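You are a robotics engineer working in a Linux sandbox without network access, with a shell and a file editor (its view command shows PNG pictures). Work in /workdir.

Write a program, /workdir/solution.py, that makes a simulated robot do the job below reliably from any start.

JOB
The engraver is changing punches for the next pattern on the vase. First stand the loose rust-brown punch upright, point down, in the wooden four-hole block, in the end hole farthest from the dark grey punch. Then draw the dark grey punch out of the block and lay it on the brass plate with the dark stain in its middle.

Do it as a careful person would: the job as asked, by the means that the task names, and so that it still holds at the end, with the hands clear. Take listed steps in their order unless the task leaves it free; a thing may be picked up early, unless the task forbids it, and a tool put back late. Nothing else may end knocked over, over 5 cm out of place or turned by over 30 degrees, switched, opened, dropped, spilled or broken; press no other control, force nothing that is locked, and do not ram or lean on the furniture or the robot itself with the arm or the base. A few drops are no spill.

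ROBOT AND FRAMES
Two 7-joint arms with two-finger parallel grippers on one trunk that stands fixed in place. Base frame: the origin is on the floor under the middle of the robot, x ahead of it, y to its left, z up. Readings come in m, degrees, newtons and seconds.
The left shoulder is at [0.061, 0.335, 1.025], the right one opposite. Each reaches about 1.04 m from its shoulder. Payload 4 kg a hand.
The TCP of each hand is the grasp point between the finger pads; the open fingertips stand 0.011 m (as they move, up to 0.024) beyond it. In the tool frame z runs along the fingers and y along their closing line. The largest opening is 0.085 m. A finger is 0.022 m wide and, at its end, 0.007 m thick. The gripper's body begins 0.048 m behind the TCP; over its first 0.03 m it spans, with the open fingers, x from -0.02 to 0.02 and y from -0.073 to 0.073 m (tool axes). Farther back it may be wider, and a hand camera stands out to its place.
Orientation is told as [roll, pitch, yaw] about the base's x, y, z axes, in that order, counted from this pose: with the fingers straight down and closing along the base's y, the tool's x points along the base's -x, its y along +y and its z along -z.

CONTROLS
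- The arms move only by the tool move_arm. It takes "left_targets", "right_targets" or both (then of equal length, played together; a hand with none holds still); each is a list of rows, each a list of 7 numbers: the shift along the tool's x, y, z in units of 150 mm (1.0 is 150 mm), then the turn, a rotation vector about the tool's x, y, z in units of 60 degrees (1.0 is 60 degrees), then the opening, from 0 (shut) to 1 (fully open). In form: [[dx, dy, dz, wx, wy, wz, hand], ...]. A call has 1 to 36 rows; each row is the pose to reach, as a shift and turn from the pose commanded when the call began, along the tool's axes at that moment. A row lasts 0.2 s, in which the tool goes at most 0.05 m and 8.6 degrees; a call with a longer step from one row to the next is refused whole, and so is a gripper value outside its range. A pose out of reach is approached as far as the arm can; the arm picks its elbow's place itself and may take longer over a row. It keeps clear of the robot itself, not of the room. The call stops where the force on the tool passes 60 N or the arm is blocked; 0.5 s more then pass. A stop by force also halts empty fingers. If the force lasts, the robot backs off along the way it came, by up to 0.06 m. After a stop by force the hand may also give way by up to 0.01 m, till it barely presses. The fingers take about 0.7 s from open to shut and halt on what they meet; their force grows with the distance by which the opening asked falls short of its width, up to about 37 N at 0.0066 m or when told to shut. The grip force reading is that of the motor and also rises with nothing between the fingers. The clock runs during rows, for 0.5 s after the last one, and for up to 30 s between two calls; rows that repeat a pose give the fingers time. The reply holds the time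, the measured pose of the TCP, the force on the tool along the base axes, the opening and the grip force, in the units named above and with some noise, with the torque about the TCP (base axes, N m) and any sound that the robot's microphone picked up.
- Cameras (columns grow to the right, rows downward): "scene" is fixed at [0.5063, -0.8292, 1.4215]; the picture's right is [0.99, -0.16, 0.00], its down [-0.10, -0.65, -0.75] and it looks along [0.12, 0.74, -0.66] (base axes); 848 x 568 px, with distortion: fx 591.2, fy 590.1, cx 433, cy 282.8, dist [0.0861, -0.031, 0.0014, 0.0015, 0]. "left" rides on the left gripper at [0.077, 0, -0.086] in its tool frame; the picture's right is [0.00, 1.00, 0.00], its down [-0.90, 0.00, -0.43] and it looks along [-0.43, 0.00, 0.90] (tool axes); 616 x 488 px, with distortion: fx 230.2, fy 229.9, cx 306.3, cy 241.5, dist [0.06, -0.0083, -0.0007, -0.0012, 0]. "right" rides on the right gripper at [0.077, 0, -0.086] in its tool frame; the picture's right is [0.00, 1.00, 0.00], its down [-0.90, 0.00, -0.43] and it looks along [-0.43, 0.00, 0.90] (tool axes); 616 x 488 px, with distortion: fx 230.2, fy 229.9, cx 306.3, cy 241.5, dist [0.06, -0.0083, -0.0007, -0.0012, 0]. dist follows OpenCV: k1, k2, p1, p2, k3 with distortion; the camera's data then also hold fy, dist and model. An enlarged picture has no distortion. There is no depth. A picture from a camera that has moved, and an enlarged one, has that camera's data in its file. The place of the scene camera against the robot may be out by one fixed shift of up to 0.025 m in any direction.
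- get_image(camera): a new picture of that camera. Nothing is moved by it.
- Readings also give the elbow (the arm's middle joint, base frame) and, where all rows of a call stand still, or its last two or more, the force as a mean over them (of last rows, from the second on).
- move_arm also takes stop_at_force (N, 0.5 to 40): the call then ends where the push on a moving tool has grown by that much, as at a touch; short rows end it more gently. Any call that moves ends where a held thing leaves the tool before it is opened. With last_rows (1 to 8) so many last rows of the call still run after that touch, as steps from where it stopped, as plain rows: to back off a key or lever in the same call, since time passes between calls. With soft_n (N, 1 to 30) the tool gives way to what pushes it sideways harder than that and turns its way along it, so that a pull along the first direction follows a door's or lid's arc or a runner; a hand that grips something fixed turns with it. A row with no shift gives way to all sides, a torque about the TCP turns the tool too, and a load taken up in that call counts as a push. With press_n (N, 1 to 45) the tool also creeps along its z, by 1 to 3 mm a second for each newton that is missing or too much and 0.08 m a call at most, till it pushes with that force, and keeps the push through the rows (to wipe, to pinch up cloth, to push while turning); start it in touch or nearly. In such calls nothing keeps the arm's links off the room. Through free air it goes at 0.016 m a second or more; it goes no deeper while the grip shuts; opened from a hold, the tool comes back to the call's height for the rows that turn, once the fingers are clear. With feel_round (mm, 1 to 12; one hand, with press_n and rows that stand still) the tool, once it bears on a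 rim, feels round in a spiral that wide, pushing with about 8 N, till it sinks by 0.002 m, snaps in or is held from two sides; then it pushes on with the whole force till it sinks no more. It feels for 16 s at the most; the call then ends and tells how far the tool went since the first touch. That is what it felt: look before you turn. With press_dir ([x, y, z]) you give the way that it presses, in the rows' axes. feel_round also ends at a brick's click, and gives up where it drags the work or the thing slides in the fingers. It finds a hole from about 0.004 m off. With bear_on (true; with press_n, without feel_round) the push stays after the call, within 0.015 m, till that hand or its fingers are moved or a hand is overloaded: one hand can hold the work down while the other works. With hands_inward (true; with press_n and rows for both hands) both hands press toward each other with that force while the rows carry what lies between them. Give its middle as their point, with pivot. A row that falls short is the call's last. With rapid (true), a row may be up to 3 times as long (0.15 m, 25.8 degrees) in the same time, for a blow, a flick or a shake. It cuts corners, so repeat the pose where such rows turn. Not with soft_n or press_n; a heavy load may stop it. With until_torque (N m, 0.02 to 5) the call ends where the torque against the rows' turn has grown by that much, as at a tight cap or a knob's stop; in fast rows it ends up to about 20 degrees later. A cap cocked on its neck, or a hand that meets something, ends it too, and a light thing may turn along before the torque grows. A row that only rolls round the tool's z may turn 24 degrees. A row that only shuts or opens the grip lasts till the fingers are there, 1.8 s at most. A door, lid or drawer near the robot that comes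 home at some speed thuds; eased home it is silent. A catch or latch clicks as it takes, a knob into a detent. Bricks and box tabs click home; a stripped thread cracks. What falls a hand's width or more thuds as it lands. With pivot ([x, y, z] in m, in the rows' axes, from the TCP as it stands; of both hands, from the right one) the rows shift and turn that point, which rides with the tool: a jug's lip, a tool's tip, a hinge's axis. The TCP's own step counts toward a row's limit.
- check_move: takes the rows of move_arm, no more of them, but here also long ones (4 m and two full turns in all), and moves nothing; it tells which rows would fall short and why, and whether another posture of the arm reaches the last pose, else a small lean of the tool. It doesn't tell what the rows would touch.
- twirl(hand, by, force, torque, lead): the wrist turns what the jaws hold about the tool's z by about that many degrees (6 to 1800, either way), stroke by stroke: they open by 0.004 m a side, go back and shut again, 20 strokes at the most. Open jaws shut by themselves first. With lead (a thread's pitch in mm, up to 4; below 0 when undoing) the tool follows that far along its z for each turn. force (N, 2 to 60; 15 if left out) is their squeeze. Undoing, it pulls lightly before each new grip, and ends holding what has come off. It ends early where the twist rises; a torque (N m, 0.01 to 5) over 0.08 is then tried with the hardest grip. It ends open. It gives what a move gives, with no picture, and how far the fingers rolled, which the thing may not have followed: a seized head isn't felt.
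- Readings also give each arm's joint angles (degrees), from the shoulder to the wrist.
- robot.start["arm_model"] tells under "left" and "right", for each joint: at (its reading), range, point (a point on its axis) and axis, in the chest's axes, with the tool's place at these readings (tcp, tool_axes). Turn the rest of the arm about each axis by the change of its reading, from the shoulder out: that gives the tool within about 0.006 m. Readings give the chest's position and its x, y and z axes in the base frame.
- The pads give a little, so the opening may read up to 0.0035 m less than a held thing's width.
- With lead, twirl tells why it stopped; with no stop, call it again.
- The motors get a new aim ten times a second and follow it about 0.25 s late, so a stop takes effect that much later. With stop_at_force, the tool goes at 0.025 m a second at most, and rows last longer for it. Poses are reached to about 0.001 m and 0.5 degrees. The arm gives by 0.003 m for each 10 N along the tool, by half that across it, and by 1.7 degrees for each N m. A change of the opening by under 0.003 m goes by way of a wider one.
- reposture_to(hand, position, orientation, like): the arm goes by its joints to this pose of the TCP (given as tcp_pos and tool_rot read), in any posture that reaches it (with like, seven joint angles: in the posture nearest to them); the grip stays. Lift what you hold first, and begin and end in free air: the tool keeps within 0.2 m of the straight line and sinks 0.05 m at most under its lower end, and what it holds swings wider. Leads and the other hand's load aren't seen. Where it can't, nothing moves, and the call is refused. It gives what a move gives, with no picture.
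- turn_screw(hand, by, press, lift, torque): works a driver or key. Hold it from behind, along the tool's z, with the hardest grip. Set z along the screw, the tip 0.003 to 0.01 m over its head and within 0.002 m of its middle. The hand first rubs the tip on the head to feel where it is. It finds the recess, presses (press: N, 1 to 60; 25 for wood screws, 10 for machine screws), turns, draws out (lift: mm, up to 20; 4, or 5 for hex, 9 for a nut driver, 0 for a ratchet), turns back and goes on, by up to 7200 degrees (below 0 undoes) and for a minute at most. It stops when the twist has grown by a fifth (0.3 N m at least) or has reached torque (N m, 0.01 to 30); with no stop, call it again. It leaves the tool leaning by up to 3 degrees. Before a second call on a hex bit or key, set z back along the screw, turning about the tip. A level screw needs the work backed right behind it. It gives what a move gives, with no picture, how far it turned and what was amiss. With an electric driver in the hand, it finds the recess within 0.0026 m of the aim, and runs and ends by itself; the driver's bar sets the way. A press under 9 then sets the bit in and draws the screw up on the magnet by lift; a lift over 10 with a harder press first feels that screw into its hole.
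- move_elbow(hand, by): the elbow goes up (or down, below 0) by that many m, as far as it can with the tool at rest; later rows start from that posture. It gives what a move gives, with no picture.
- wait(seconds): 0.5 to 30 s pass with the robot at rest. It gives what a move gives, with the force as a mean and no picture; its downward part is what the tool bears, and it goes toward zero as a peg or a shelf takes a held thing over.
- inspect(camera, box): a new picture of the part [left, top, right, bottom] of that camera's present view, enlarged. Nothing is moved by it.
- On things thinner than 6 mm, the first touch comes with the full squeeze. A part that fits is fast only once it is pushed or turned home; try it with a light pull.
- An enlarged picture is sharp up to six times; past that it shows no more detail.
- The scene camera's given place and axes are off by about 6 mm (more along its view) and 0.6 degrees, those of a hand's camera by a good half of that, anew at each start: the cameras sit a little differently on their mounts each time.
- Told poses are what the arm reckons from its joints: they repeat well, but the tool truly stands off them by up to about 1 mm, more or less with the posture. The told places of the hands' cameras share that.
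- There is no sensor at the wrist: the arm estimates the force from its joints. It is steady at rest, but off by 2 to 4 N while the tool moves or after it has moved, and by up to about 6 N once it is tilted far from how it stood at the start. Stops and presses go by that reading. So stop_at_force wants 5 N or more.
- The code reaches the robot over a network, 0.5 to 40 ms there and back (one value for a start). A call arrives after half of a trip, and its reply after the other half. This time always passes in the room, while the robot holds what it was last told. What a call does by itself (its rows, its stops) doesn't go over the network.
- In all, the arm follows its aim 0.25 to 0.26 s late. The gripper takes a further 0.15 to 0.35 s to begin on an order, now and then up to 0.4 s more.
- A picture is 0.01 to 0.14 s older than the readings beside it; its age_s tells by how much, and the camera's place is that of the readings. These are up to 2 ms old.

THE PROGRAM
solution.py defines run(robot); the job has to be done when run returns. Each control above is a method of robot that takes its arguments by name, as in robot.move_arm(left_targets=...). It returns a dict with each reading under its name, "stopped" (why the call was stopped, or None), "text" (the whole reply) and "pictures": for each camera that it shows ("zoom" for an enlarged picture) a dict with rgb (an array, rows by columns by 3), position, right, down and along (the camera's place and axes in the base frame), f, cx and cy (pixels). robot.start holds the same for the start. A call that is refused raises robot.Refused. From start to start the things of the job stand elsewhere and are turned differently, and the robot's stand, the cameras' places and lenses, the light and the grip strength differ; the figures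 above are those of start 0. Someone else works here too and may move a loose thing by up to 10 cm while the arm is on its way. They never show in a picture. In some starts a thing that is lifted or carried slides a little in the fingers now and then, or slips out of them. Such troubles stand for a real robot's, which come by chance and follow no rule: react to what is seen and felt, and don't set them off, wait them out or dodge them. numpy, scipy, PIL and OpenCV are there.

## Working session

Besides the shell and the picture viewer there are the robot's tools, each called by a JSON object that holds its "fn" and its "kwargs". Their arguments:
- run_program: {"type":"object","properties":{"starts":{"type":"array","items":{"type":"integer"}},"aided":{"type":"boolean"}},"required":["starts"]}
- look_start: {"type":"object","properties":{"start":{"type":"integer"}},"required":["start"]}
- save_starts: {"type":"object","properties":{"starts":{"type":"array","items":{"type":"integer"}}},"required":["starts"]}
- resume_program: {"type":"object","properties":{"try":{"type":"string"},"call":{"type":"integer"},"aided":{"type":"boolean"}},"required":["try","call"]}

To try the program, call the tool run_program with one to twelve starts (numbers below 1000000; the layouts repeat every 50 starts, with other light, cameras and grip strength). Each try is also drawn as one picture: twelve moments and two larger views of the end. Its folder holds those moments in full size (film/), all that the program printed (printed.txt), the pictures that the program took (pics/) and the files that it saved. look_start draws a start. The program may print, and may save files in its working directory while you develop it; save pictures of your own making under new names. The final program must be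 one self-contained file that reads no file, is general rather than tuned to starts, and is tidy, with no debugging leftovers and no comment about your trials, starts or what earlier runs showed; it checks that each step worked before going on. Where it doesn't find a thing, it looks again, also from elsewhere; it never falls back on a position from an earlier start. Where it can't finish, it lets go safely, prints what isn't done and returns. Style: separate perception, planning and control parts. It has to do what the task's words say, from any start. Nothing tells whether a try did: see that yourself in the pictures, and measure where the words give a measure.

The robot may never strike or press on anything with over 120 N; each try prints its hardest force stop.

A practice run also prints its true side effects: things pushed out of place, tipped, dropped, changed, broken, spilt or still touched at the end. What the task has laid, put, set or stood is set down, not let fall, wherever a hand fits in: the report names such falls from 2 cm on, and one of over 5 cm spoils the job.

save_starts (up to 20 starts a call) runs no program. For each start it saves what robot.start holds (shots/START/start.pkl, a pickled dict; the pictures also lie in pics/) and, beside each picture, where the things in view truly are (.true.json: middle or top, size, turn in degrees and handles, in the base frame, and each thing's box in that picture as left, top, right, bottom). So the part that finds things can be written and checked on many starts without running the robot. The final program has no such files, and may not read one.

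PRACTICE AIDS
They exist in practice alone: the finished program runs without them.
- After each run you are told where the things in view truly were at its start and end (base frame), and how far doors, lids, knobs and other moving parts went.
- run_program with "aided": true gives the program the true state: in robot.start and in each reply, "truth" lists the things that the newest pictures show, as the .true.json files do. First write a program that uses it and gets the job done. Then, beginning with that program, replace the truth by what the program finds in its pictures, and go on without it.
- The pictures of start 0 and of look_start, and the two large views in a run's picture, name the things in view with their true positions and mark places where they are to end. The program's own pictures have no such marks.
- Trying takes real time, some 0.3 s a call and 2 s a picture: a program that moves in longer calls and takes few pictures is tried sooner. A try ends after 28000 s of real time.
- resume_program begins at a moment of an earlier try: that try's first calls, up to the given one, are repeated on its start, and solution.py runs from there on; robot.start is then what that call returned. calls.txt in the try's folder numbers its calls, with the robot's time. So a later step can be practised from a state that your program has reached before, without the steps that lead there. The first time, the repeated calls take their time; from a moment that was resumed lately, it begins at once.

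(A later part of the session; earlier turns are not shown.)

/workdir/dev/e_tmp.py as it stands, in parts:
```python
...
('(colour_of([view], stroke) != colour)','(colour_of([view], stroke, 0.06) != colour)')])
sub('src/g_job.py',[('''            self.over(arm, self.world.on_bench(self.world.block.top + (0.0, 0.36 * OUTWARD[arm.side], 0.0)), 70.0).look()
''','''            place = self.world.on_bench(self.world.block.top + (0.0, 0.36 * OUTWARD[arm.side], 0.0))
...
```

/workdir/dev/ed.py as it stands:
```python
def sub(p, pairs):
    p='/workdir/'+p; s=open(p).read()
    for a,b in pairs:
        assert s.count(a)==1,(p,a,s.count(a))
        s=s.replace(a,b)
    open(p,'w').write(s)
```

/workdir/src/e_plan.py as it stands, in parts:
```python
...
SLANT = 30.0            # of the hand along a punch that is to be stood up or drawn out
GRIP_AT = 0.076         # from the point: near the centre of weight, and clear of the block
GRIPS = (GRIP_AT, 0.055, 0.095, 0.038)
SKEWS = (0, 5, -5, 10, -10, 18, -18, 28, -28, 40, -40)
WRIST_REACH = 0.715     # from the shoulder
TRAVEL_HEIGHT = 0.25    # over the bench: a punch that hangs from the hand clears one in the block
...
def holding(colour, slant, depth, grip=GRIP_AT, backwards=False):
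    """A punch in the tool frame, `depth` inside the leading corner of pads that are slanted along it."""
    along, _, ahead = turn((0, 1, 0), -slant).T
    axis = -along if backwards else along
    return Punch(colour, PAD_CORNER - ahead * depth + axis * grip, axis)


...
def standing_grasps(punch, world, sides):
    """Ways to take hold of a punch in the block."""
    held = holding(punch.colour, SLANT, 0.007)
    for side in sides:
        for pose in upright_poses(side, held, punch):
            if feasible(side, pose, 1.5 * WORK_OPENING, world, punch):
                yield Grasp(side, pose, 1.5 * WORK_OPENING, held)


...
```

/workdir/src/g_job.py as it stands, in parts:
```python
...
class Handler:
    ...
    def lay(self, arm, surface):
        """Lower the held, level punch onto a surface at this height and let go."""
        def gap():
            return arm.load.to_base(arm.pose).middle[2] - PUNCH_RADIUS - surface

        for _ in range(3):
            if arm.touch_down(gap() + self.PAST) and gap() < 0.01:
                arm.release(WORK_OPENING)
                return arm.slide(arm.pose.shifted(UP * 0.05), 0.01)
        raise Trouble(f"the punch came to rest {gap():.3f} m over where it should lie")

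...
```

```bash
cd /workdir; cat src/c_block.py src/d_punch.py
```

```text
# ======================================================================================
# Perception: the hand cameras' mounts, the block and the plate
# ======================================================================================

def open_hand_outline():
    """The outline of the fully open pads and of the palm, dark against the bench (tool frame)."""
    lines = []
    for side in (-1.0, 1.0):
        inner, outer, tip, palm = side * 0.0416, side * 0.0496, 0.0082, -0.0491
        lines += [((0.011, inner + side * 0.002, tip), (0.011, outer - side * 0.001, tip), (0, 0, 1), 1.5),
                  ((0.006, inner, tip), (-0.005, inner, tip), (0, -side, 0), 1.0),
                  ((-0.0082, inner, tip - 0.007), (-0.0082, inner, tip - 0.034), (0, -side, 0), 1.0),
                  ((0.011, outer, tip - 0.001), (0.011, outer, tip - 0.006), (0, side, 0), 0.5),
                  ((0.0117, side * 0.0105, palm), (0.0117, side * 0.015, palm), (1, 0, 1), 1.0),
                  ((0.0112, side * 0.0156, palm), (0.0087, side * 0.0156, palm), (0, side, 0), 0.5)]
    return straight_edges("light", lines, 8)


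def calibrate_mount(picture, pose):
    """How a hand camera truly sits, from where its open fingers appear, and how well they stand out."""
    view = View(picture)
    outline = open_hand_outline().placed(pose)

    def model(mount, _view=None):
        local = (outline.points - view.origin) @ view.axes - mount[..., None, :3]
        local = local @ Rotation.from_rotvec(mount[..., 3:]).as_matrix()
        return [outline._replace(points=view.origin + local @ view.axes.T)]

    steps = np.arange(-0.016, 0.0161, 0.001)
    trials = np.array([(*shift, 0, 0, 0) for shift in product(steps[2:-2], steps[2:-2], steps[::2])])
    start = trials[np.argmax(support(view, model(trials), 0.001))]
    mount = fit_edges([view], model, [0.008] * 3 + [0.005] * 3, (0.002, 0.001, 0.0006), start)
    return mount, support(view, model(mount), 0.0008)


def block_edges(block, view):
    """The block's outline against the bench, and the rims of its holes."""
    eye = (view.origin - block.top) @ block.axes
    half = BLOCK_SIZE[:2] / 2 - 0.0004
    outline, rims = [], []
    for across, sign in product((0, 1), (-1.0, 1.0)):
        out, along = np.eye(3)[across] * sign, np.eye(3)[1 - across]
        top = out * half[across]
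        foot, run = top - UP * BLOCK_SIZE[2], along * (half[1 - across] - 0.004)
        faces_eye = eye[across] * sign > half[across]
        outline += [(top - run, top + run, out + UP, 0.0 if faces_eye else 1.0),
                    (foot - run, foot + run, out - UP, 0.3 if faces_eye else 0.0)]
        for offset in HOLE_OFFSETS:
            rim, run = np.array([offset, 0.0, 0.0]) + out * HOLE_WIDTH / 2, along * HOLE_WIDTH * 0.4
            rims.append((rim - run, rim + run, out, 1.0))
    return [straight_edges("not wood", outline, 12).placed(block), straight_edges("light", rims, 4).placed(block)]


def refine_block(views, guess, reaches=(0.008, 0.004, 0.002, 0.001)):
    """The block near `guess`, or None if the views don't show one there."""
    def moved(by):
        return Block(guess.top + by[:3], guess.yaw + by[3])

    block = moved(fit_edges(views, lambda by, view: block_edges(moved(by), view), [0.01, 0.01, 0.01, 5.0], reaches))
    for view in views:
        outline, rims = block_edges(block, view)
        if support(view, [outline], 0.003) < 0.5 or support(view, [rims], 0.002) < 0.3:
            return None
    return block


def block_from_outline(view, hull):
    """The place of a block whose outline best covers this convex one, and how well (0 to 1)."""
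    area = cv2.contourArea(hull)
    moments = cv2.moments(hull)
    ray = view.rays([moments["m10"] / moments["m00"], moments["m01"] / moments["m00"]])[0]

    def outline(place):
        return cv2.convexHull(view.project(Block(place[:3], place[3]).corners()).astype(np.float32))

    def overlap(place):
        trial = outline(place)
        shared = cv2.intersectConvexConvex(trial, hull)[0]
        return shared / (area + cv2.contourArea(trial) - shared)

    def sized(yaw):
        distance = 0.6
        for _ in range(3):
            place = np.array([*(view.origin + ray * distance + UP * BLOCK_SIZE[2] / 2), yaw])
            distance *= np.sqrt(cv2.contourArea(outline(place)) / area)
        return place

    start = max((sized(yaw) for yaw in range(-90, 90, 10)), key=overlap)
    simplex = start + np.vstack([np.zeros(4), np.diag([0.006, 0.006, 0.006, 4.0])])
    best = minimize(lambda place: -overlap(place), start, method="Nelder-Mead",
                    options={"initial_simplex": simplex, "maxfev": 250})
    return Block(best.x[:3], best.x[3]), -best.fun


def spot_blocks(view):
    """Rough places of wood-coloured things of the block's shape within reach, the likeliest first."""
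    wood = (view.channels["not wood"] < -0.085).astype(np.uint8)
    wood = cv2.morphologyEx(wood, cv2.MORPH_OPEN, np.ones((3, 3), np.uint8))
    wood = cv2.morphologyEx(wood, cv2.MORPH_CLOSE, np.ones((5, 5), np.uint8))
    found = []
    for contour in cv2.findContours(wood, cv2.RETR_EXTERNAL, cv2.CHAIN_APPROX_SIMPLE)[0]:
        if cv2.contourArea(contour) > 500:
            block, overlap = block_from_outline(view, cv2.convexHull(contour).astype(np.float32))
            if overlap > 0.7 and within_reach(block.top):
                found.append((overlap, block))
    return [block for _, block in sorted(found, key=lambda pair: -pair[0])]


def find_block(view):
    """The four-hole block in a close view, or None."""
    return first(refine_block([view], guess) for guess in spot_blocks(view))


def within_reach(points):
    """Whether points lie ahead of the robot and at arm's length of a shoulder."""
    nearest = np.min([np.linalg.norm(points - shoulder, axis=-1) for shoulder in SHOULDERS.values()], axis=0)
    return (nearest < 1.04) & (points[..., 0] > 0.3)


def level_map(view, channel, centre, half_width, pitch):
    """A channel as seen from straight above on a level square: its points, values, and which are in view."""
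    steps = np.arange(-half_width, half_width, pitch)
    points = centre + np.dstack([*np.meshgrid(steps, steps), np.zeros((len(steps), len(steps)))])
    return points, view.sample(channel, view.project(points)), view.shows(points) & within_reach(points)


def plate_edges(centre):
    """The rim of a plate whose foot has its middle at `centre`."""
    outward = np.array([heading(a) for a in range(0, 360, 5)])
    points = centre + UP * PLATE_HEIGHT + outward * PLATE_RADIUS
    return [Edges("not brass", points, np.cross(UP, outward), outward, np.ones(len(points)))]


def refine_plate(view, guess, enough=0.45):
    """The middle of the foot of the plate near `guess`, or None if the view doesn't show one there."""
    by = fit_edges([view], lambda by, _: plate_edges(guess + [*by, 0.0]), [0.02, 0.02], (0.02, 0.01, 0.005))
    centre = guess + [*by, 0.0]
    return centre if support(view, plate_edges(centre), 0.008) > enough else None


def stain_depth(view, centre):
    """How much darker the middle of a plate is than the rest of its floor (log brightness)."""
    def brightness(radii):
        points = centre + UP * PLATE_FLOOR + np.array([heading(a) * r for a in range(0, 360, 15) for r in radii])
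        return np.median(view.sample("light", view.project(points)))
    return brightness((0.045, 0.052)) - brightness((0.008, 0.013, 0.018))


def find_plate(view, around):
    """The middle of the foot of the brass plate with the plainest stain near a place on the bench, or None."""
    pitch = 0.005
    points, hue, seen = level_map(view, "not brass", around + UP * PLATE_HEIGHT, 0.7, pitch)
    radius = pitch * np.hypot(*np.mgrid[-26:27, -26:27])
    disc, ring = radius < PLATE_RADIUS, (radius > PLATE_RADIUS + 0.005) & (radius < PLATE_RADIUS + 0.03)
    score = cv2.filter2D((seen & (hue < -0.1)).astype(np.float32), -1, disc / disc.sum() - ring / ring.sum())
    peaks = (score > 0.4) & (score == cv2.dilate(score, np.ones((25, 25), np.uint8)))
    plates = [refine_plate(view, guess - UP * PLATE_HEIGHT) for guess in points[peaks][:6]]
    plates = [centre for centre in plates if centre is not None and stain_depth(view, centre) > 0.03]
    return max(plates, key=lambda centre: stain_depth(view, centre), default=None)


def find_free_places(view, around):
    """Places near one on the bench where it is bare for a punch's length across, the nearest first."""
    pitch = 0.005
    points, light, seen = level_map(view, "light", around, 0.25, pitch)
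    if not seen.any():
        return []
    even = cv2.morphologyEx(light, cv2.MORPH_GRADIENT, np.ones((3, 3), np.uint8)) < 0.2
    bare = seen & even & (np.abs(light - np.median(light[seen])) < 0.35)
    room = pitch * cv2.distanceTransform(np.pad(bare, 1).astype(np.uint8), cv2.DIST_L2, 5)[1:-1, 1:-1]
    places = points[::3, ::3][room[::3, ::3] > PUNCH_LENGTH / 2 + 0.01]
    return sorted(places, key=lambda place: level_distance(place, around))
# ======================================================================================
# Perception: punches
# ======================================================================================

def punch_edges(punch, view, beyond=None, thicker=0.0, swapped=0.0):
    """The outline of a punch's dark part. Leading axes of its point and axis are alternatives.

    With `beyond`, a place and a direction, only what lies on that side of the place is in sight.
    `swapped` is the share of the taper that is moved to the other end.
    """
    flank, cap = np.linspace(BARE_POINT + 0.002, PUNCH_LENGTH - 0.005, 24), np.array([-0.35, 0.0, 0.35])
    distances = np.concatenate([flank, flank, np.full(3, BARE_POINT), np.full(3, PUNCH_LENGTH)])[:, None]
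    across = np.concatenate([np.full(24, -1.0), np.full(24, 1.0), cap, cap])[:, None]
    end = np.repeat([0.0, 1.0, -1.0], [48, 3, 3])[:, None]     # flanks, where the steel begins, head
    own, other = np.interp([distances, PUNCH_LENGTH + BARE_POINT - distances], (BARE_POINT, TAPER),
                           (BARE_RADIUS[punch.colour], PUNCH_RADIUS))
    radii = own + swapped * (other - own) + thicker

    axis = punch.axis[..., None, :]
    centres = punch.point[..., None, :] - distances * axis
    sight = unit(centres - view.origin)
    side = unit(np.cross(axis, sight))
    rim = np.where(end < 0, 0.8 * np.sign((sight * axis).sum(-1, keepdims=True)), -end)
    points = centres + radii * (across * side + rim * np.sqrt(1 - across ** 2) * np.cross(side, axis))
    weights = np.broadcast_to(1.0 + np.abs(end[:, 0]), points.shape[:-1])
    if beyond is not None:
        weights = weights * ((centres - beyond[0]) @ beyond[1] > 0)
    tangents, outward = np.where(end == 0, axis, side), np.where(end == 0, across * side, end * axis)
    return [Edges(f"not {punch.colour}", points, tangents, outward, weights)]


def punch_support(views, punch, gap, beyond=None):
    """How well the least convinced of the views bears out a punch."""
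    return np.min([support(view, punch_edges(punch, view, beyond), gap) for view in views], axis=0)


def steel_doubt(view, punch):
    """Up to 0.3 where the end of a punch's taper is lighter than the rest of it, as its bare steel would be."""
    taper = punch.at(np.array([[0.012, 0.014, 0.016], [0.022, 0.026, 0.030]]))
    end, rest = view.sample("light", view.project(taper)).mean(axis=1)
    return np.clip(end - rest - 0.12, 0.0, 0.3)


def likeliest(views, trials, gap, beyond=None, doubt=lambda view, trials: 0.0):
    """The one of many alternatives of a punch that the views bear out best."""
    points, axes = (part.reshape(-1, 3) for part in np.broadcast_arrays(trials.point, trials.axis))
    trials = Punch(trials.colour, points, axes)
    best = np.argmax(sum(support(view, punch_edges(trials, view, beyond), gap) - doubt(view, trials) for view in views))
    return Punch(trials.colour, points[best], axes[best])


def refine_punch(views, guess, spread, beyond=None, reaches=(0.003, 0.0015, 0.001)):
    """The punch that lies best on the views' edges; its ends are expected within `spread` (x, y, z) of the guess."""
    def moved(by):
        axis = unit(guess.axis + by[3:6] * 2 / PUNCH_LENGTH)
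        return Punch(guess.colour, guess.middle + by[:3] + axis * PUNCH_LENGTH / 2, axis)

    return moved(fit_edges(views, lambda by, view: punch_edges(moved(by), view, beyond, by[6]),
                           [*spread, *spread, 0.0003], reaches))


def settle_punch(views, guess, spread, beyond=None):
    """The refined punch, or None if the views don't bear it out."""
    punch = refine_punch(views, guess, spread, beyond)
    return punch if punch_support(views, punch, 0.0015, beyond) > 0.55 else None


def swapped_share(views, punch, beyond=None):
    """About 0 if the views show a taper at the end taken for the point, 1 if at the other, else in between."""
    def model(by, view):
        return punch_edges(punch, view, beyond, by[0], 0.5 + by[1])

    return 0.5 + fit_edges(views, model, (0.0003, 0.5), (0.003, 0.0015))[1]


def colour_of(views, punch, least_rust=0.125):
    """Whether a punch is brown or grey toward its head, where it mirrors least of the block."""
    shaft = punch.at(np.linspace(0.06, 0.11, 20))
    rust = np.concatenate([view.sample("rust", view.project(shaft))[view.shows(shaft)] for view in views])
    return "brown" if 2 * np.sum(rust > least_rust) > len(rust) else "grey"


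def spot_lying_punches(view, colour, around, half_width):
    """Rough places of dark strokes of a punch's size and colour on a level surface, the likeliest first."""
    pitch = 0.002
    points, light, seen = level_map(view, f"not {colour}", around + UP * PUNCH_RADIUS, half_width, pitch)
    offsets = pitch * np.dstack([*np.meshgrid(np.arange(-40, 41), np.arange(-40, 41)), np.zeros((81, 81))])
    bearings, scores = np.arange(0, 180, 5), []
    for angle in bearings:
        along, across = heading(angle), heading(angle + 90)
        sides = [cv2.warpAffine(light, np.column_stack([np.eye(2), sign * across[:2] * 0.009 / pitch]), light.shape,
                                borderMode=cv2.BORDER_REPLICATE) for sign in (-1, 1)]
        ridge = np.clip((np.minimum(*sides) - light) / View.FULL_CONTRAST[f"not {colour}"], 0.0, 1.0) * seen
        line, out = np.maximum(1 - np.abs(offsets @ across) / pitch, 0.0), np.abs(offsets @ along)
        shaft, past = line * (out < 0.05), line * (out > 0.06) * (out < 0.08)
        scores.append(cv2.filter2D(ridge, -1, shaft / shaft.sum() - 0.5 * past / past.sum()))
    score, angles = np.max(scores, axis=0), bearings[np.argmax(scores, axis=0)]
    peaks = (score > 0.4) & (score == cv2.dilate(score, np.ones((21, 21), np.uint8)))
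    strokes = []
    for middle, axis, strength in zip(points[peaks], map(heading, angles[peaks]), score[peaks]):
        stroke = Punch(colour, middle + axis * PUNCH_LENGTH / 2, axis)
        if all(level_distance(middle, other.middle) > 0.03 for _, other in strokes):
            strokes.append((strength - 0.3 * (colour_of([view], stroke, 0.06) != colour), stroke))
    return [stroke for strength, stroke in sorted(strokes, key=lambda pair: -pair[0]) if strength > 0.4]


def untried(strokes, tried):
    """Those of the strokes that don't lie where one was looked at before."""
    return [stroke for stroke in strokes
            if not any(np.linalg.norm(stroke.middle - other.middle) < 0.012 for other in tried)]


def match_lying_punch(view, guess, along, across):
    """The likeliest place of a punch within these distances of `guess`, at the same height."""
    steps = product(np.arange(-along, along + 1e-6, 0.002), np.arange(-across, across + 1e-6, 0.002))
    shifts = np.array(list(steps)) @ [heading(bearing(guess.axis) + angle) for angle in (0, 90)]
    axes = np.array([turn(UP, angle) @ guess.axis for angle in range(-8, 9, 2)])
    return likeliest([view], Punch(guess.colour, guess.middle + shifts[:, None] + axes * PUNCH_LENGTH / 2, axes), 0.002)


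def track_lying_punch(view, guess):
    """The punch near `guess`, at the same height and pointing the same way, or None."""
    return settle_punch([view], match_lying_punch(view, guess, 0.008, 0.008), (0.01, 0.01, 0.0002))


def confirm_lying_punch(views, stroke):
    """The punch that two close views show at a stroke, or None. It may lie aslant."""
    rises = np.arange(-0.06, 0.061, 0.003)[:, None]
    fits = []
    for view in views:
        ends = match_lying_punch(view, stroke, 0.036, 0.016).at(np.array([BARE_POINT, PUNCH_LENGTH]))
        lower, upper = (end + rises * (end - view.origin) / (end - view.origin)[2] for end in ends)
        axes = unit(lower[:, None] - upper)
        trials = Punch(stroke.colour, (lower[:, None] + upper) / 2 + axes * (PUNCH_LENGTH + BARE_POINT) / 2, axes)
        fits.append(refine_punch(views, likeliest(views, trials, 0.002), (0.01, 0.01, 0.01)))
    punch = max(fits, key=lambda fit: punch_support(views, fit, 0.0015))
    if swapped_share(views, punch) > 0.5:
        punch = refine_punch(views, punch.reversed(), (0.01, 0.01, 0.01))
    if (punch_support(views, punch, 0.0015) < 0.72 or swapped_share(views, punch) > 0.3
            or colour_of(views, punch) != punch.colour or abs(punch.lean - 90.0) > 50.0):
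        return None
    axis = heading(bearing(punch.axis)) if abs(punch.lean - 90.0) < 4.0 else punch.axis
    return Punch(punch.colour, punch.middle + axis * PUNCH_LENGTH / 2, axis)


def above_block(block):
    """Where the part of a standing punch that is in sight begins."""
    return block.top + UP * 0.004, UP


def find_standing_punches(views, block):
    """The punches that two close views show in the block, by the index of their hole."""
    floors = np.array(list(product(*[(-0.004, 0.0, 0.004)] * 2, [-HOLE_DEPTH])))[:, None]
    mouths = np.array(list(product(*[np.arange(-0.003, 0.0031, 0.00075)] * 2, [0.0])))
    standing = {}
    for index in range(len(HOLE_OFFSETS)):
        trials = Punch("grey", block.hole(index) + floors @ block.axes.T, unit(floors - mouths) @ block.axes.T)
        guess = likeliest(views, trials, 0.002, above_block(block))
        punch = settle_punch(views, guess, (0.004, 0.004, 0.0002), above_block(block))
        if punch is not None:
            standing[index] = replace(punch, colour=colour_of(views, punch))
    return standing


def track_standing_punch(view, guess, block):
    """The punch a little to the left or right of `guess`, or None."""
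    shifts = np.outer(np.arange(-0.006, 0.0061, 0.001), view.axes[:, 0])
    guess = likeliest([view], guess.shifted(shifts), 0.002, above_block(block))
    return settle_punch([view], guess, (0.001, 0.001, 0.0002), above_block(block))


def find_held_punch(views, expected, pose):
    """The punch in a hand, which may have slid along itself or swung between the pads, or None.

    The first view is the hand's own; the swing shows only in a second view from the side.
    """
    grip = expected.nearest(pose.to_base(PAD_CORNER))
    beyond = (grip + expected.axis * 0.026, expected.axis)
    reaches = np.arange(0.045, PUNCH_LENGTH, 0.002)[:, None, None, None]
    closing = pose.axes[:, 1]
    inward = np.cross(closing, expected.axis)

    def best(guess, turned_about, angles, shifted_along, seen_in):
        axes = np.array([turn(turned_about, angle) @ guess.axis for angle in angles])
        places = guess.nearest(grip) + np.outer((-0.002, 0.0, 0.002), shifted_along)[:, None]
        return likeliest(seen_in, Punch(guess.colour, places + reaches * axes, axes), 0.002, beyond, steel_doubt)

    guess = best(expected, inward, range(-8, 9, 2), closing, views[:1])
    if len(views) == 1:
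        punch = settle_punch(views, guess, (0.001, 0.001, 0.001), beyond)
    else:
        punch = settle_punch(views, best(guess, closing, range(-30, 31, 2), inward, views), (0.004,) * 3, beyond)
    return punch if punch is not None and swapped_share(views, punch, beyond) < 0.6 else None
```

```bash
cd /workdir; ls dev runs; cat dev/build.sh dev/mk.sh dev/wrap.py dev/ed.py dev/show.py dev/t14.py; cat dev/sc_slip.py
```

```text
dev:
aided1.py
build.sh
col.py
core0.py
e_tmp.py
ed.py
fing.py
lib.py
lib0.py
m0.png
m1.png
m2.png
mk.sh
mont.py
mounts.pkl
prof.py
sc_creep.py
sc_move.py
sc_release.py
sc_slip.py
show.py
sol.py
t1.py
t10.py
t11.py
t12.py
t13.py
t14.py
t2.py
t3.py
t4.py
t5.py
t6.py
t7.py
t8.py
t9.py
tab.py
wrap.py

runs:
002_start0
003_start1
003_start2
003_start3
003_start4
003_start5
003_start9
004_start50
004_start51
004_start54
005_start2
006_start2
007_start0
007_start1
007_start3
007_start4
007_start5
007_start6
008_start1
008_start10
008_start11
008_start2
008_start5
008_start7
008_start8
008_start9
009_start12
009_start13
009_start14
009_start15
009_start16
009_start17
009_start18
009_start19
010_start101
010_start152
010_start203
010_start254
010_start305
010_start356
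010_start407
010_start458
010_start50
010_start509
010_start560
010_start611
011_start1000
011_start10013
011_start11016
011_start12019
011_start2001
011_start3002
011_start4003
011_start5004
011_start6005
011_start7006
011_start8009
011_start9010
012_start100
012_start151
012_start202
012_start253
012_start304
012_start357
012_start408
012_start459
012_start510
012_start563
013_start1008
013_start1059
013_start1110
013_start1161
013_start600
013_start651
013_start702
013_start753
013_start804
013_start855
013_start906
013_start957
014_start151
014_start408
014_start459
014_start510
014_start563
014_start614
014_start665
014_start716
015_start1200
015_start1251
015_start1303
015_start1355
015_start1407
015_start1458
015_start1509
015_start1560
015_start1612
015_start1664
016_start1251
016_start1560
016_start1664
017_start1251
017_start1664
017_start600
017_start702
018_start1664
018_start600
018_start702
019_start1664
019_start600
019_start702
020_start1251
020_start1560
020_start1664
020_start600
020_start702
021_start1251
021_start1664
021_start702
#!/bin/bash
cd /workdir/src; python3 - <<'P'
import glob
open('/workdir/dev/sol.py','w').write('\n\n'.join(open(f).read().strip('\n')+'\n' for f in sorted(glob.glob('*.py'))))
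P
#!/bin/bash
cd /workdir; dev/build.sh; cat dev/sol.py dev/wrap.py $1 > solution.py; python3 -m pyflakes solution.py 2>/dev/null; python3 -c "import ast;ast.parse(open('solution.py').read())"; wc -l dev/sol.py


# ---------------- development wrapper ----------------
import pickle as _pk, time as _tm, traceback as _tb
_run = run
class _Spy:
    def __init__(s, r):
        s._r = r; s.start = r.start; s.Refused = r.Refused; s.log = []; s.truth = {}; s.f = open('trace.txt', 'w'); s.n = 0; s.t = 0
    def say(s, *a): print(*a, file=s.f, flush=True)
    def __getattr__(s, name):
        def call(**kw):
            who = '<'.join(f.name for f in _tb.extract_stack()[-2:-9:-1] if f.name not in ('run', '<genexpr>', 'first', 'follow', 'move', '<listcomp>', '<lambda>', '<module>', 'attempt', 'take_step', '_scenario'))
            hook = globals().get('_hook')
            rep = (hook and hook(s, name, who, kw)) or getattr(s._r, name)(**kw); s.n += 1; s.t = rep.get('t', s.t)
            if name == 'move_arm':
                h = 'left' if 'left_targets' in kw else 'right'
                extra = [l for l in rep['text'].split('\n') if not l.startswith(('left_', 'right_', 't:', 'chest', 'left joints', 'right joints', 'stopped in'))]
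                s.say(s.n, rep['t'], who, h, len(kw[h + '_targets']), rep[h + '_tcp_pos'], rep[h + '_tool_rot'], 'F', rep[h + '_ft_force'], 'w', rep[h + '_grip_width'], 'q', [round(q) for q in rep[h + '_joint angles']], 'e', np.round(rep[h + '_elbow'], 2).tolist(), (rep['stopped'] or '')[:110], extra or '')
            elif name == 'reposture_to':
                h = kw['hand']; s.say(s.n, rep['t'], 'REPOSTURE', who, h, rep[h + '_tcp_pos'], rep[h + '_tool_rot'], [round(q) for q in rep[h + '_joint angles']], rep['stopped'])
            elif name == 'check_move': s.say(s.n, 'check', who, rep['text'][:160].replace('\n', ' | '))
            else:
                s.say(s.n, name, who, kw)
                if rep.get('pictures'): s.log.append(dict(n=s.n, who=who, cam=kw.get('camera'), pic=list(rep['pictures'].values())[0]))
            for t in rep.get('truth') or []:
                o = s.truth.get(t['name'])
                if o and 'centre' in t and t['name'] in ('engraving punch', 'dot punch', 'punch block', 'tarnished brass plate', 'wooden beater') and np.linalg.norm(np.subtract(o['centre'], t['centre'])) > 0.0015:
                    s.say('      TRUE', t['name'], t['centre'], t.get('yaw'), t.get('tilt'))
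                s.truth[t['name']] = t
            return rep
        return call
def _fmt(x):
    r = lambda v, k=4: np.round(v, k).tolist()
    if isinstance(x, Punch): return f'{x.colour} mid {r(x.middle)} pt {r(x.point)} ax {r(x.axis, 3)} lean {x.lean:.1f}' if x.point.ndim == 1 else 'trials'
    if isinstance(x, Block): return f'block {r(x.top)} {x.yaw:.1f}'
    if isinstance(x, dict): return str({k: _fmt(v) for k, v in x.items()})
    if isinstance(x, (list, tuple)): return str([_fmt(v) for v in x[:4]])
    if isinstance(x, np.ndarray): return str(r(x))
    return str(x)
def run(robot):
    spy = _Spy(robot); G = globals(); orig = {}; calls = []
    def watch(name):
        f = orig[name] = G[name]
        def g(*a, **k):
            out = f(*a, **k); spy.say('    ', name, _fmt(out))
            return out
        G[name] = g
    for n in ('calibrate_mount', 'refine_block', 'spot_blocks', 'find_plate', 'refine_plate', 'spot_lying_punches', 'track_lying_punch', 'confirm_lying_punch', 'find_standing_punches', 'track_standing_punch', 'find_held_punch'): watch(n)
    _p = print
    def loud(*a, **k):
        _p(*a, **k)
        if 'file' not in k: _p('PRINT', *a, file=spy.f, flush=True)
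    G['print'] = loud
    try: (G.get('_scenario') or _run)(spy)
    finally:
        G.update(orig); del G['print']
        _pk.dump(spy.log, open('log.pkl', 'wb')); print('calls', spy.n, 'time', spy.t)
def sub(p, pairs):
    p='/workdir/'+p; s=open(p).read()
    for a,b in pairs:
        assert s.count(a)==1,(p,a,s.count(a))
        s=s.replace(a,b)
    open(p,'w').write(s)
import sys,pickle,cv2,numpy as np
ims=[]
for a in sys.argv[1:]:
    d,ns=a.split(':'); log={e['n']:e for e in pickle.load(open(f'/workdir/runs/{d}/log.pkl','rb'))}
    for n in ns.split(','):
        im=cv2.resize(log[int(n)]['pic']['rgb'][:,:,::-1],(616,488)); cv2.putText(im,d[-6:]+':'+n,(5,15),0,.5,(0,255,255)); ims.append(im)
c=2 if len(ims)<=4 else 3
while len(ims)%c: ims.append(ims[0]*0)
o=np.vstack([np.hstack(ims[i:i+c]) for i in range(0,len(ims),c)])
cv2.imwrite('/tmp/a.png',o if c==2 else cv2.resize(o,None,fx=.8,fy=.8,interpolation=cv2.INTER_AREA))
from lib import *
import pickle,re,sys,glob,os
for d in sorted(sum([glob.glob(f'/workdir/runs/{r}_*') for r in sys.argv[1:]],[])):
    log={e['n']:e for e in pickle.load(open(d+'/log.pkl','rb'))}; out=[]; n=None
    for l in open(d+'/trace.txt'):
        m=re.match(r'(\d+) inspect zoom<(check_load<\w+|watch_load)',l)
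        if m: n=int(m[1]); kind={'check_load<pick':'|P','watch_load':'w'}.get(m[2],'c')
        m=re.search(r"find_held_punch (\w+) mid (\[.*?\]) pt (\[.*?\]) ax (\[.*?\])",l)
        if m:
            pic=log[n]['pic']; axes=np.column_stack([pic[k] for k in CAMERA_AXES])@HAND_CAMERA_AXES.T
            pose=Pose.from_axes(axes,0).putting(HAND_CAMERA,pic['position']); p=Punch(m[1],np.array(eval(m[3])),unit(eval(m[4]))).to_tool(pose)
            ahead=np.array([-p.axis[2],0,p.axis[0]]); depth=(PAD_CORNER-p.point)@ahead
            out.append(f"{kind}{m[1][0] if kind=='|P' else ''} {1000*grip_of(p):.0f}"+(f"/{1000*depth:.0f}/{np.degrees(np.arctan2(p.axis[2],p.axis[0])):.0f}" if kind=='w' else ''))
    print(d[-11:],' '.join(out))
import zlib
_S = {}
def _hook(spy, name, who, kw):
    if not _S:
        rng = np.random.default_rng(zlib.crc32(spy.start['pictures']['scene']['rgb'].tobytes()))
        _S['b'] = [str(rng.choice(['slide<pick', 'travel<hover<stand', 'travel<hover<stand', 'travel<hover<stand', 'ease<aim_at_hole'])), rng.random()]
        _S['g'] = [str(rng.choice(['slide<pick', 'travel<hover<lay_on', 'travel<hover<lay_on', 'travel<hover<lay_on'])), rng.random()]
        _S['stood'] = False
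        print(_S)
    if name != 'move_arm': return None
    if who.startswith('set_opening<release<stand'): _S['stood'] = True
    key = 'g' if _S['stood'] else 'b'
    if _S[key] and who.startswith(_S[key][0]):
        share = _S[key][1]; _S[key] = None
        h = 'left_targets' if 'left_targets' in kw else 'right_targets'
        rows = kw[h][:max(1, int(share * len(kw[h])))]
        rows += [rows[-1][:6] + [0.2]] * 3 if len(rows) <= 33 else []
        spy._r.move_arm(**{h: rows})
        spy._r.move_arm(**{h: [[0, 0, 0, 0, 0, 0, 0.25]] * 4})
        rep = spy._r.move_arm(**{h: [[0, 0, 0, 0, 0, 0, 0]] * 4})
        print('SLIP', key, np.round(rep[h[:-7] + 'tcp_pos'], 2).tolist())
        rep['stopped'] = 'emulated slip'
        return rep
```

```bash
cd /workdir; rm -rf /tmp/src_v3; cp -r src /tmp/src_v3; cd dev; python3 - <<'P'
from ed import sub
sub('src/e_plan.py',[
('    held = holding(punch.colour, SLANT, 0.007)\n','    held = holding(punch.colour, SLANT, GRIP_DEPTH)\n'),
('GRIPS = (GRIP_AT, 0.055, 0.095, 0.038)\n','GRIPS = (GRIP_AT, 0.055, 0.095, 0.038)\nGRIP_DEPTH = 0.011      # of a standing punch in the pads: secure, and still low enough to lay it down\n'),
])
sub('src/g_job.py',[('and gap() < 0.01:','and gap() < GRIP_DEPTH + 0.003:')])
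P
cd ..; dev/mk.sh
```

```text
1539 dev/sol.py
```

{"fn": "run_program", "kwargs": {"starts": [702,1664,1251,1560,1303,1355,1407,1458,1509,1612]}}

```text
start 702: the program ran to its end; ended at 147 s after 88 calls; force stops 0; side effects: none; picture: runs/022_start702/film.png
truly, at the start (base frame, m): engraving punch middle [0.671, 0.257, 0.724], turned -91.0 degrees; punch block hole top [0.7, -0.06, 0.732], turned -90.0 degrees; dot punch middle [0.704, 0.06, 0.789], turned -90.0 degrees; tarnished brass plate middle [0.678, -0.33, 0.73], turned 54.0 degrees; punch block middle [0.7, 0.0, 0.746], turned -90.0 degrees; wooden beater middle [0.72, 0.42, 0.736], turned 0.0 degrees
truly, at the end (base frame, m): engraving punch middle [0.703, -0.06, 0.789], turned -168.0 degrees; punch block hole top [0.7, -0.06, 0.732], turned -90.0 degrees; dot punch middle [0.678, -0.33, 0.729], turned 165.0 degrees; tarnished brass plate middle [0.678, -0.33, 0.73], turned 54.0 degrees; wooden beater middle [0.72, 0.42, 0.736], turned 0.0 degrees
Both punches are in place.
calls 88 time 147.3

start 1664: the program ran to its end; ended at 158 s after 87 calls; force stops 0; side effects: none; picture: runs/022_start1664/film.png
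truly, at the start (base frame, m): engraving punch middle [0.671, 0.207, 0.724], turned -91.0 degrees; punch block hole top [0.7, -0.11, 0.732], turned -90.0 degrees; dot punch middle [0.704, 0.01, 0.789], turned -90.0 degrees; tarnished brass plate middle [0.725, -0.415, 0.73], turned 179.0 degrees; punch block middle [0.7, -0.05, 0.746], turned -90.0 degrees; spanner middle [0.92, -0.3, 0.725], turned -85.0 degrees
truly, at the end (base frame, m): engraving punch middle [0.703, -0.11, 0.789], turned -168.0 degrees; punch block hole top [0.7, -0.11, 0.732], turned -90.0 degrees; dot punch middle [0.725, -0.416, 0.729], turned 150.0 degrees; tarnished brass plate middle [0.725, -0.415, 0.73], turned 179.0 degrees; wooden beater middle [0.72, 0.37, 0.736], turned 0.0 degrees
Both punches are in place.
calls 87 time 158.3

start 1251: the program ran to its end; ended at 156 s after 94 calls; force stops 0; side effects: none; picture: runs/022_start1251/film.png
truly, at the start (base frame, m): engraving punch middle [0.671, 0.257, 0.724], turned -91.0 degrees; punch block hole top [0.7, -0.06, 0.732], turned -90.0 degrees; dot punch middle [0.704, 0.06, 0.789], turned -90.0 degrees; tarnished brass plate middle [0.724, -0.265, 0.73], turned 88.0 degrees; punch block middle [0.7, 0.0, 0.746], turned -90.0 degrees; wooden beater middle [0.72, 0.42, 0.736], turned 0.0 degrees; empty sachet middle [0.862, 0.203, 0.721], its own corners [[0.862, 0.241, 0.722], [0.855, 0.16, 0.721], [0.899, 0.211, 0.72], [0.899, 0.211, 0.72]], 100% lying open
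truly, at the end (base frame, m): engraving punch middle [0.703, -0.059, 0.789], turned -169.0 degrees; punch block hole top [0.7, -0.06, 0.732], turned -90.0 degrees; dot punch middle [0.716, -0.263, 0.729], turned 175.0 degrees; tarnished brass plate middle [0.724, -0.265, 0.73], turned 88.0 degrees; wooden beater middle [0.72, 0.42, 0.736], turned 0.0 degrees
Both punches are in place.
calls 94 time 156.4

start 1560: the program ran to its end; ended at 162 s after 90 calls; force stops 0; side effects: none; picture: runs/022_start1560/film.png
truly, at the start (base frame, m): engraving punch middle [0.771, 0.257, 0.724], turned -91.0 degrees; punch block hole top [0.8, -0.06, 0.732], turned -90.0 degrees; dot punch middle [0.804, 0.06, 0.789], turned -90.0 degrees; tarnished brass plate middle [0.779, -0.33, 0.73], turned 153.0 degrees; punch block middle [0.8, 0.0, 0.746], turned -90.0 degrees
truly, at the end (base frame, m): engraving punch middle [0.803, -0.06, 0.789], turned -167.0 degrees; punch block hole top [0.8, -0.06, 0.732], turned -90.0 degrees; dot punch middle [0.779, -0.329, 0.728], turned 150.0 degrees; tarnished brass plate middle [0.779, -0.33, 0.73], turned 153.0 degrees; wooden beater middle [0.82, 0.42, 0.736], turned 0.0 degrees
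Both punches are in place.
calls 90 time 161.9

start 1303: the program ran to its end; ended at 152 s after 93 calls; force stops 0; side effects: none; picture: runs/022_start1303/film.png
truly, at the start (base frame, m): engraving punch middle [0.721, 0.257, 0.724], turned -91.0 degrees; punch block hole top [0.75, -0.06, 0.732], turned -90.0 degrees; dot punch middle [0.754, 0.06, 0.789], turned -90.0 degrees; tarnished brass plate middle [0.69, -0.379, 0.73], turned -23.0 degrees; punch block middle [0.75, 0.0, 0.746], turned -90.0 degrees; wooden beater middle [0.77, 0.42, 0.736], turned 0.0 degrees
truly, at the end (base frame, m): engraving punch middle [0.753, -0.06, 0.789], turned -169.0 degrees; punch block hole top [0.75, -0.06, 0.732], turned -90.0 degrees; dot punch middle [0.689, -0.378, 0.728], turned 163.0 degrees; tarnished brass plate middle [0.69, -0.379, 0.73], turned -23.0 degrees; wooden beater middle [0.77, 0.42, 0.736], turned 0.0 degrees
Both punches are in place.
calls 93 time 151.8

start 1355: the program ran to its end; ended at 155 s after 96 calls; force stops 0; side effects: none; picture: runs/022_start1355/film.png
truly, at the start (base frame, m): engraving punch middle [0.671, 0.207, 0.724], turned -91.0 degrees; punch block hole top [0.7, -0.11, 0.732], turned -90.0 degrees; dot punch middle [0.704, 0.01, 0.789], turned -90.0 degrees; tarnished brass plate middle [0.622, -0.43, 0.73], turned -101.0 degrees; punch block middle [0.7, -0.05, 0.746], turned -90.0 degrees
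truly, at the end (base frame, m): engraving punch middle [0.703, -0.109, 0.789], turned -168.0 degrees; punch block hole top [0.7, -0.11, 0.732], turned -90.0 degrees; dot punch middle [0.622, -0.429, 0.728], turned 165.0 degrees; tarnished brass plate middle [0.622, -0.43, 0.73], turned -101.0 degrees; wooden beater middle [0.72, 0.37, 0.736], turned 0.0 degrees
Both punches are in place.
calls 96 time 154.7

start 1407: the program ran to its end; ended at 153 s after 91 calls; force stops 0; side effects: none; picture: runs/022_start1407/film.png
truly, at the start (base frame, m): engraving punch middle [0.721, 0.207, 0.724], turned -91.0 degrees; punch block hole top [0.75, -0.11, 0.732], turned -90.0 degrees; dot punch middle [0.754, 0.01, 0.789], turned -90.0 degrees; tarnished brass plate middle [0.772, -0.321, 0.73], turned 48.0 degrees; punch block middle [0.75, -0.05, 0.746], turned -90.0 degrees; wooden beater middle [0.77, 0.37, 0.736], turned 0.0 degrees
truly, at the end (base frame, m): engraving punch middle [0.754, -0.109, 0.789], turned -169.0 degrees; punch block hole top [0.75, -0.11, 0.732], turned -90.0 degrees; dot punch middle [0.772, -0.321, 0.729], turned 151.0 degrees; tarnished brass plate middle [0.772, -0.321, 0.73], turned 48.0 degrees; wooden beater middle [0.77, 0.37, 0.736], turned 0.0 degrees
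Both punches are in place.
calls 91 time 152.9

start 1458: the program ran to its end; ended at 159 s after 94 calls; force stops 0; side effects: none; picture: runs/022_start1458/film.png
truly, at the start (base frame, m): engraving punch middle [0.721, 0.307, 0.724], turned -91.0 degrees; punch block hole top [0.75, -0.01, 0.732], turned -90.0 degrees; dot punch middle [0.754, 0.11, 0.789], turned -90.0 degrees; tarnished brass plate middle [0.684, -0.286, 0.73], turned -25.0 degrees; punch block middle [0.75, 0.05, 0.746], turned -90.0 degrees
truly, at the end (base frame, m): engraving punch middle [0.754, -0.011, 0.789], turned -168.0 degrees; punch block hole top [0.75, -0.01, 0.732], turned -90.0 degrees; dot punch middle [0.684, -0.285, 0.728], turned 165.0 degrees; tarnished brass plate middle [0.684, -0.286, 0.73], turned -25.0 degrees; wooden beater middle [0.77, 0.47, 0.736], turned 0.0 degrees
Both punches are in place.
calls 94 time 158.8

start 1509: the program ran to its end; ended at 217 s after 124 calls; force stops 0; side effects: none; picture: runs/022_start1509/film.png
truly, at the start (base frame, m): engraving punch middle [0.771, 0.307, 0.724], turned -91.0 degrees; punch block hole top [0.8, -0.01, 0.732], turned -90.0 degrees; dot punch middle [0.804, 0.11, 0.789], turned -90.0 degrees; tarnished brass plate middle [0.774, -0.397, 0.73], turned -1.0 degrees; punch block middle [0.8, 0.05, 0.746], turned -90.0 degrees
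truly, at the end (base frame, m): engraving punch middle [0.803, -0.011, 0.789], turned -176.0 degrees; punch block hole top [0.8, -0.01, 0.732], turned -90.0 degrees; dot punch middle [0.771, -0.393, 0.729], turned 136.0 degrees; tarnished brass plate middle [0.774, -0.397, 0.73], turned -1.0 degrees; wooden beater middle [0.82, 0.47, 0.736], turned 0.0 degrees
Both punches are in place.
calls 124 time 216.8

start 1612: the program ran to its end; ended at 154 s after 87 calls; force stops 0; side effects: none; picture: runs/022_start1612/film.png
truly, at the start (base frame, m): engraving punch middle [0.721, 0.207, 0.724], turned -91.0 degrees; punch block hole top [0.75, -0.11, 0.732], turned -90.0 degrees; dot punch middle [0.754, 0.01, 0.789], turned -90.0 degrees; tarnished brass plate middle [0.733, -0.405, 0.73], turned 108.0 degrees; punch block middle [0.75, -0.05, 0.746], turned -90.0 degrees; wooden beater middle [0.77, 0.37, 0.736], turned 0.0 degrees
truly, at the end (base frame, m): engraving punch middle [0.754, -0.11, 0.789], turned -168.0 degrees; punch block hole top [0.75, -0.11, 0.732], turned -90.0 degrees; dot punch middle [0.739, -0.409, 0.728], turned 61.0 degrees; tarnished brass plate middle [0.733, -0.405, 0.73], turned 108.0 degrees; wooden beater middle [0.77, 0.37, 0.736], turned 0.0 degrees
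Both punches are in place.
calls 87 time 153.8
```

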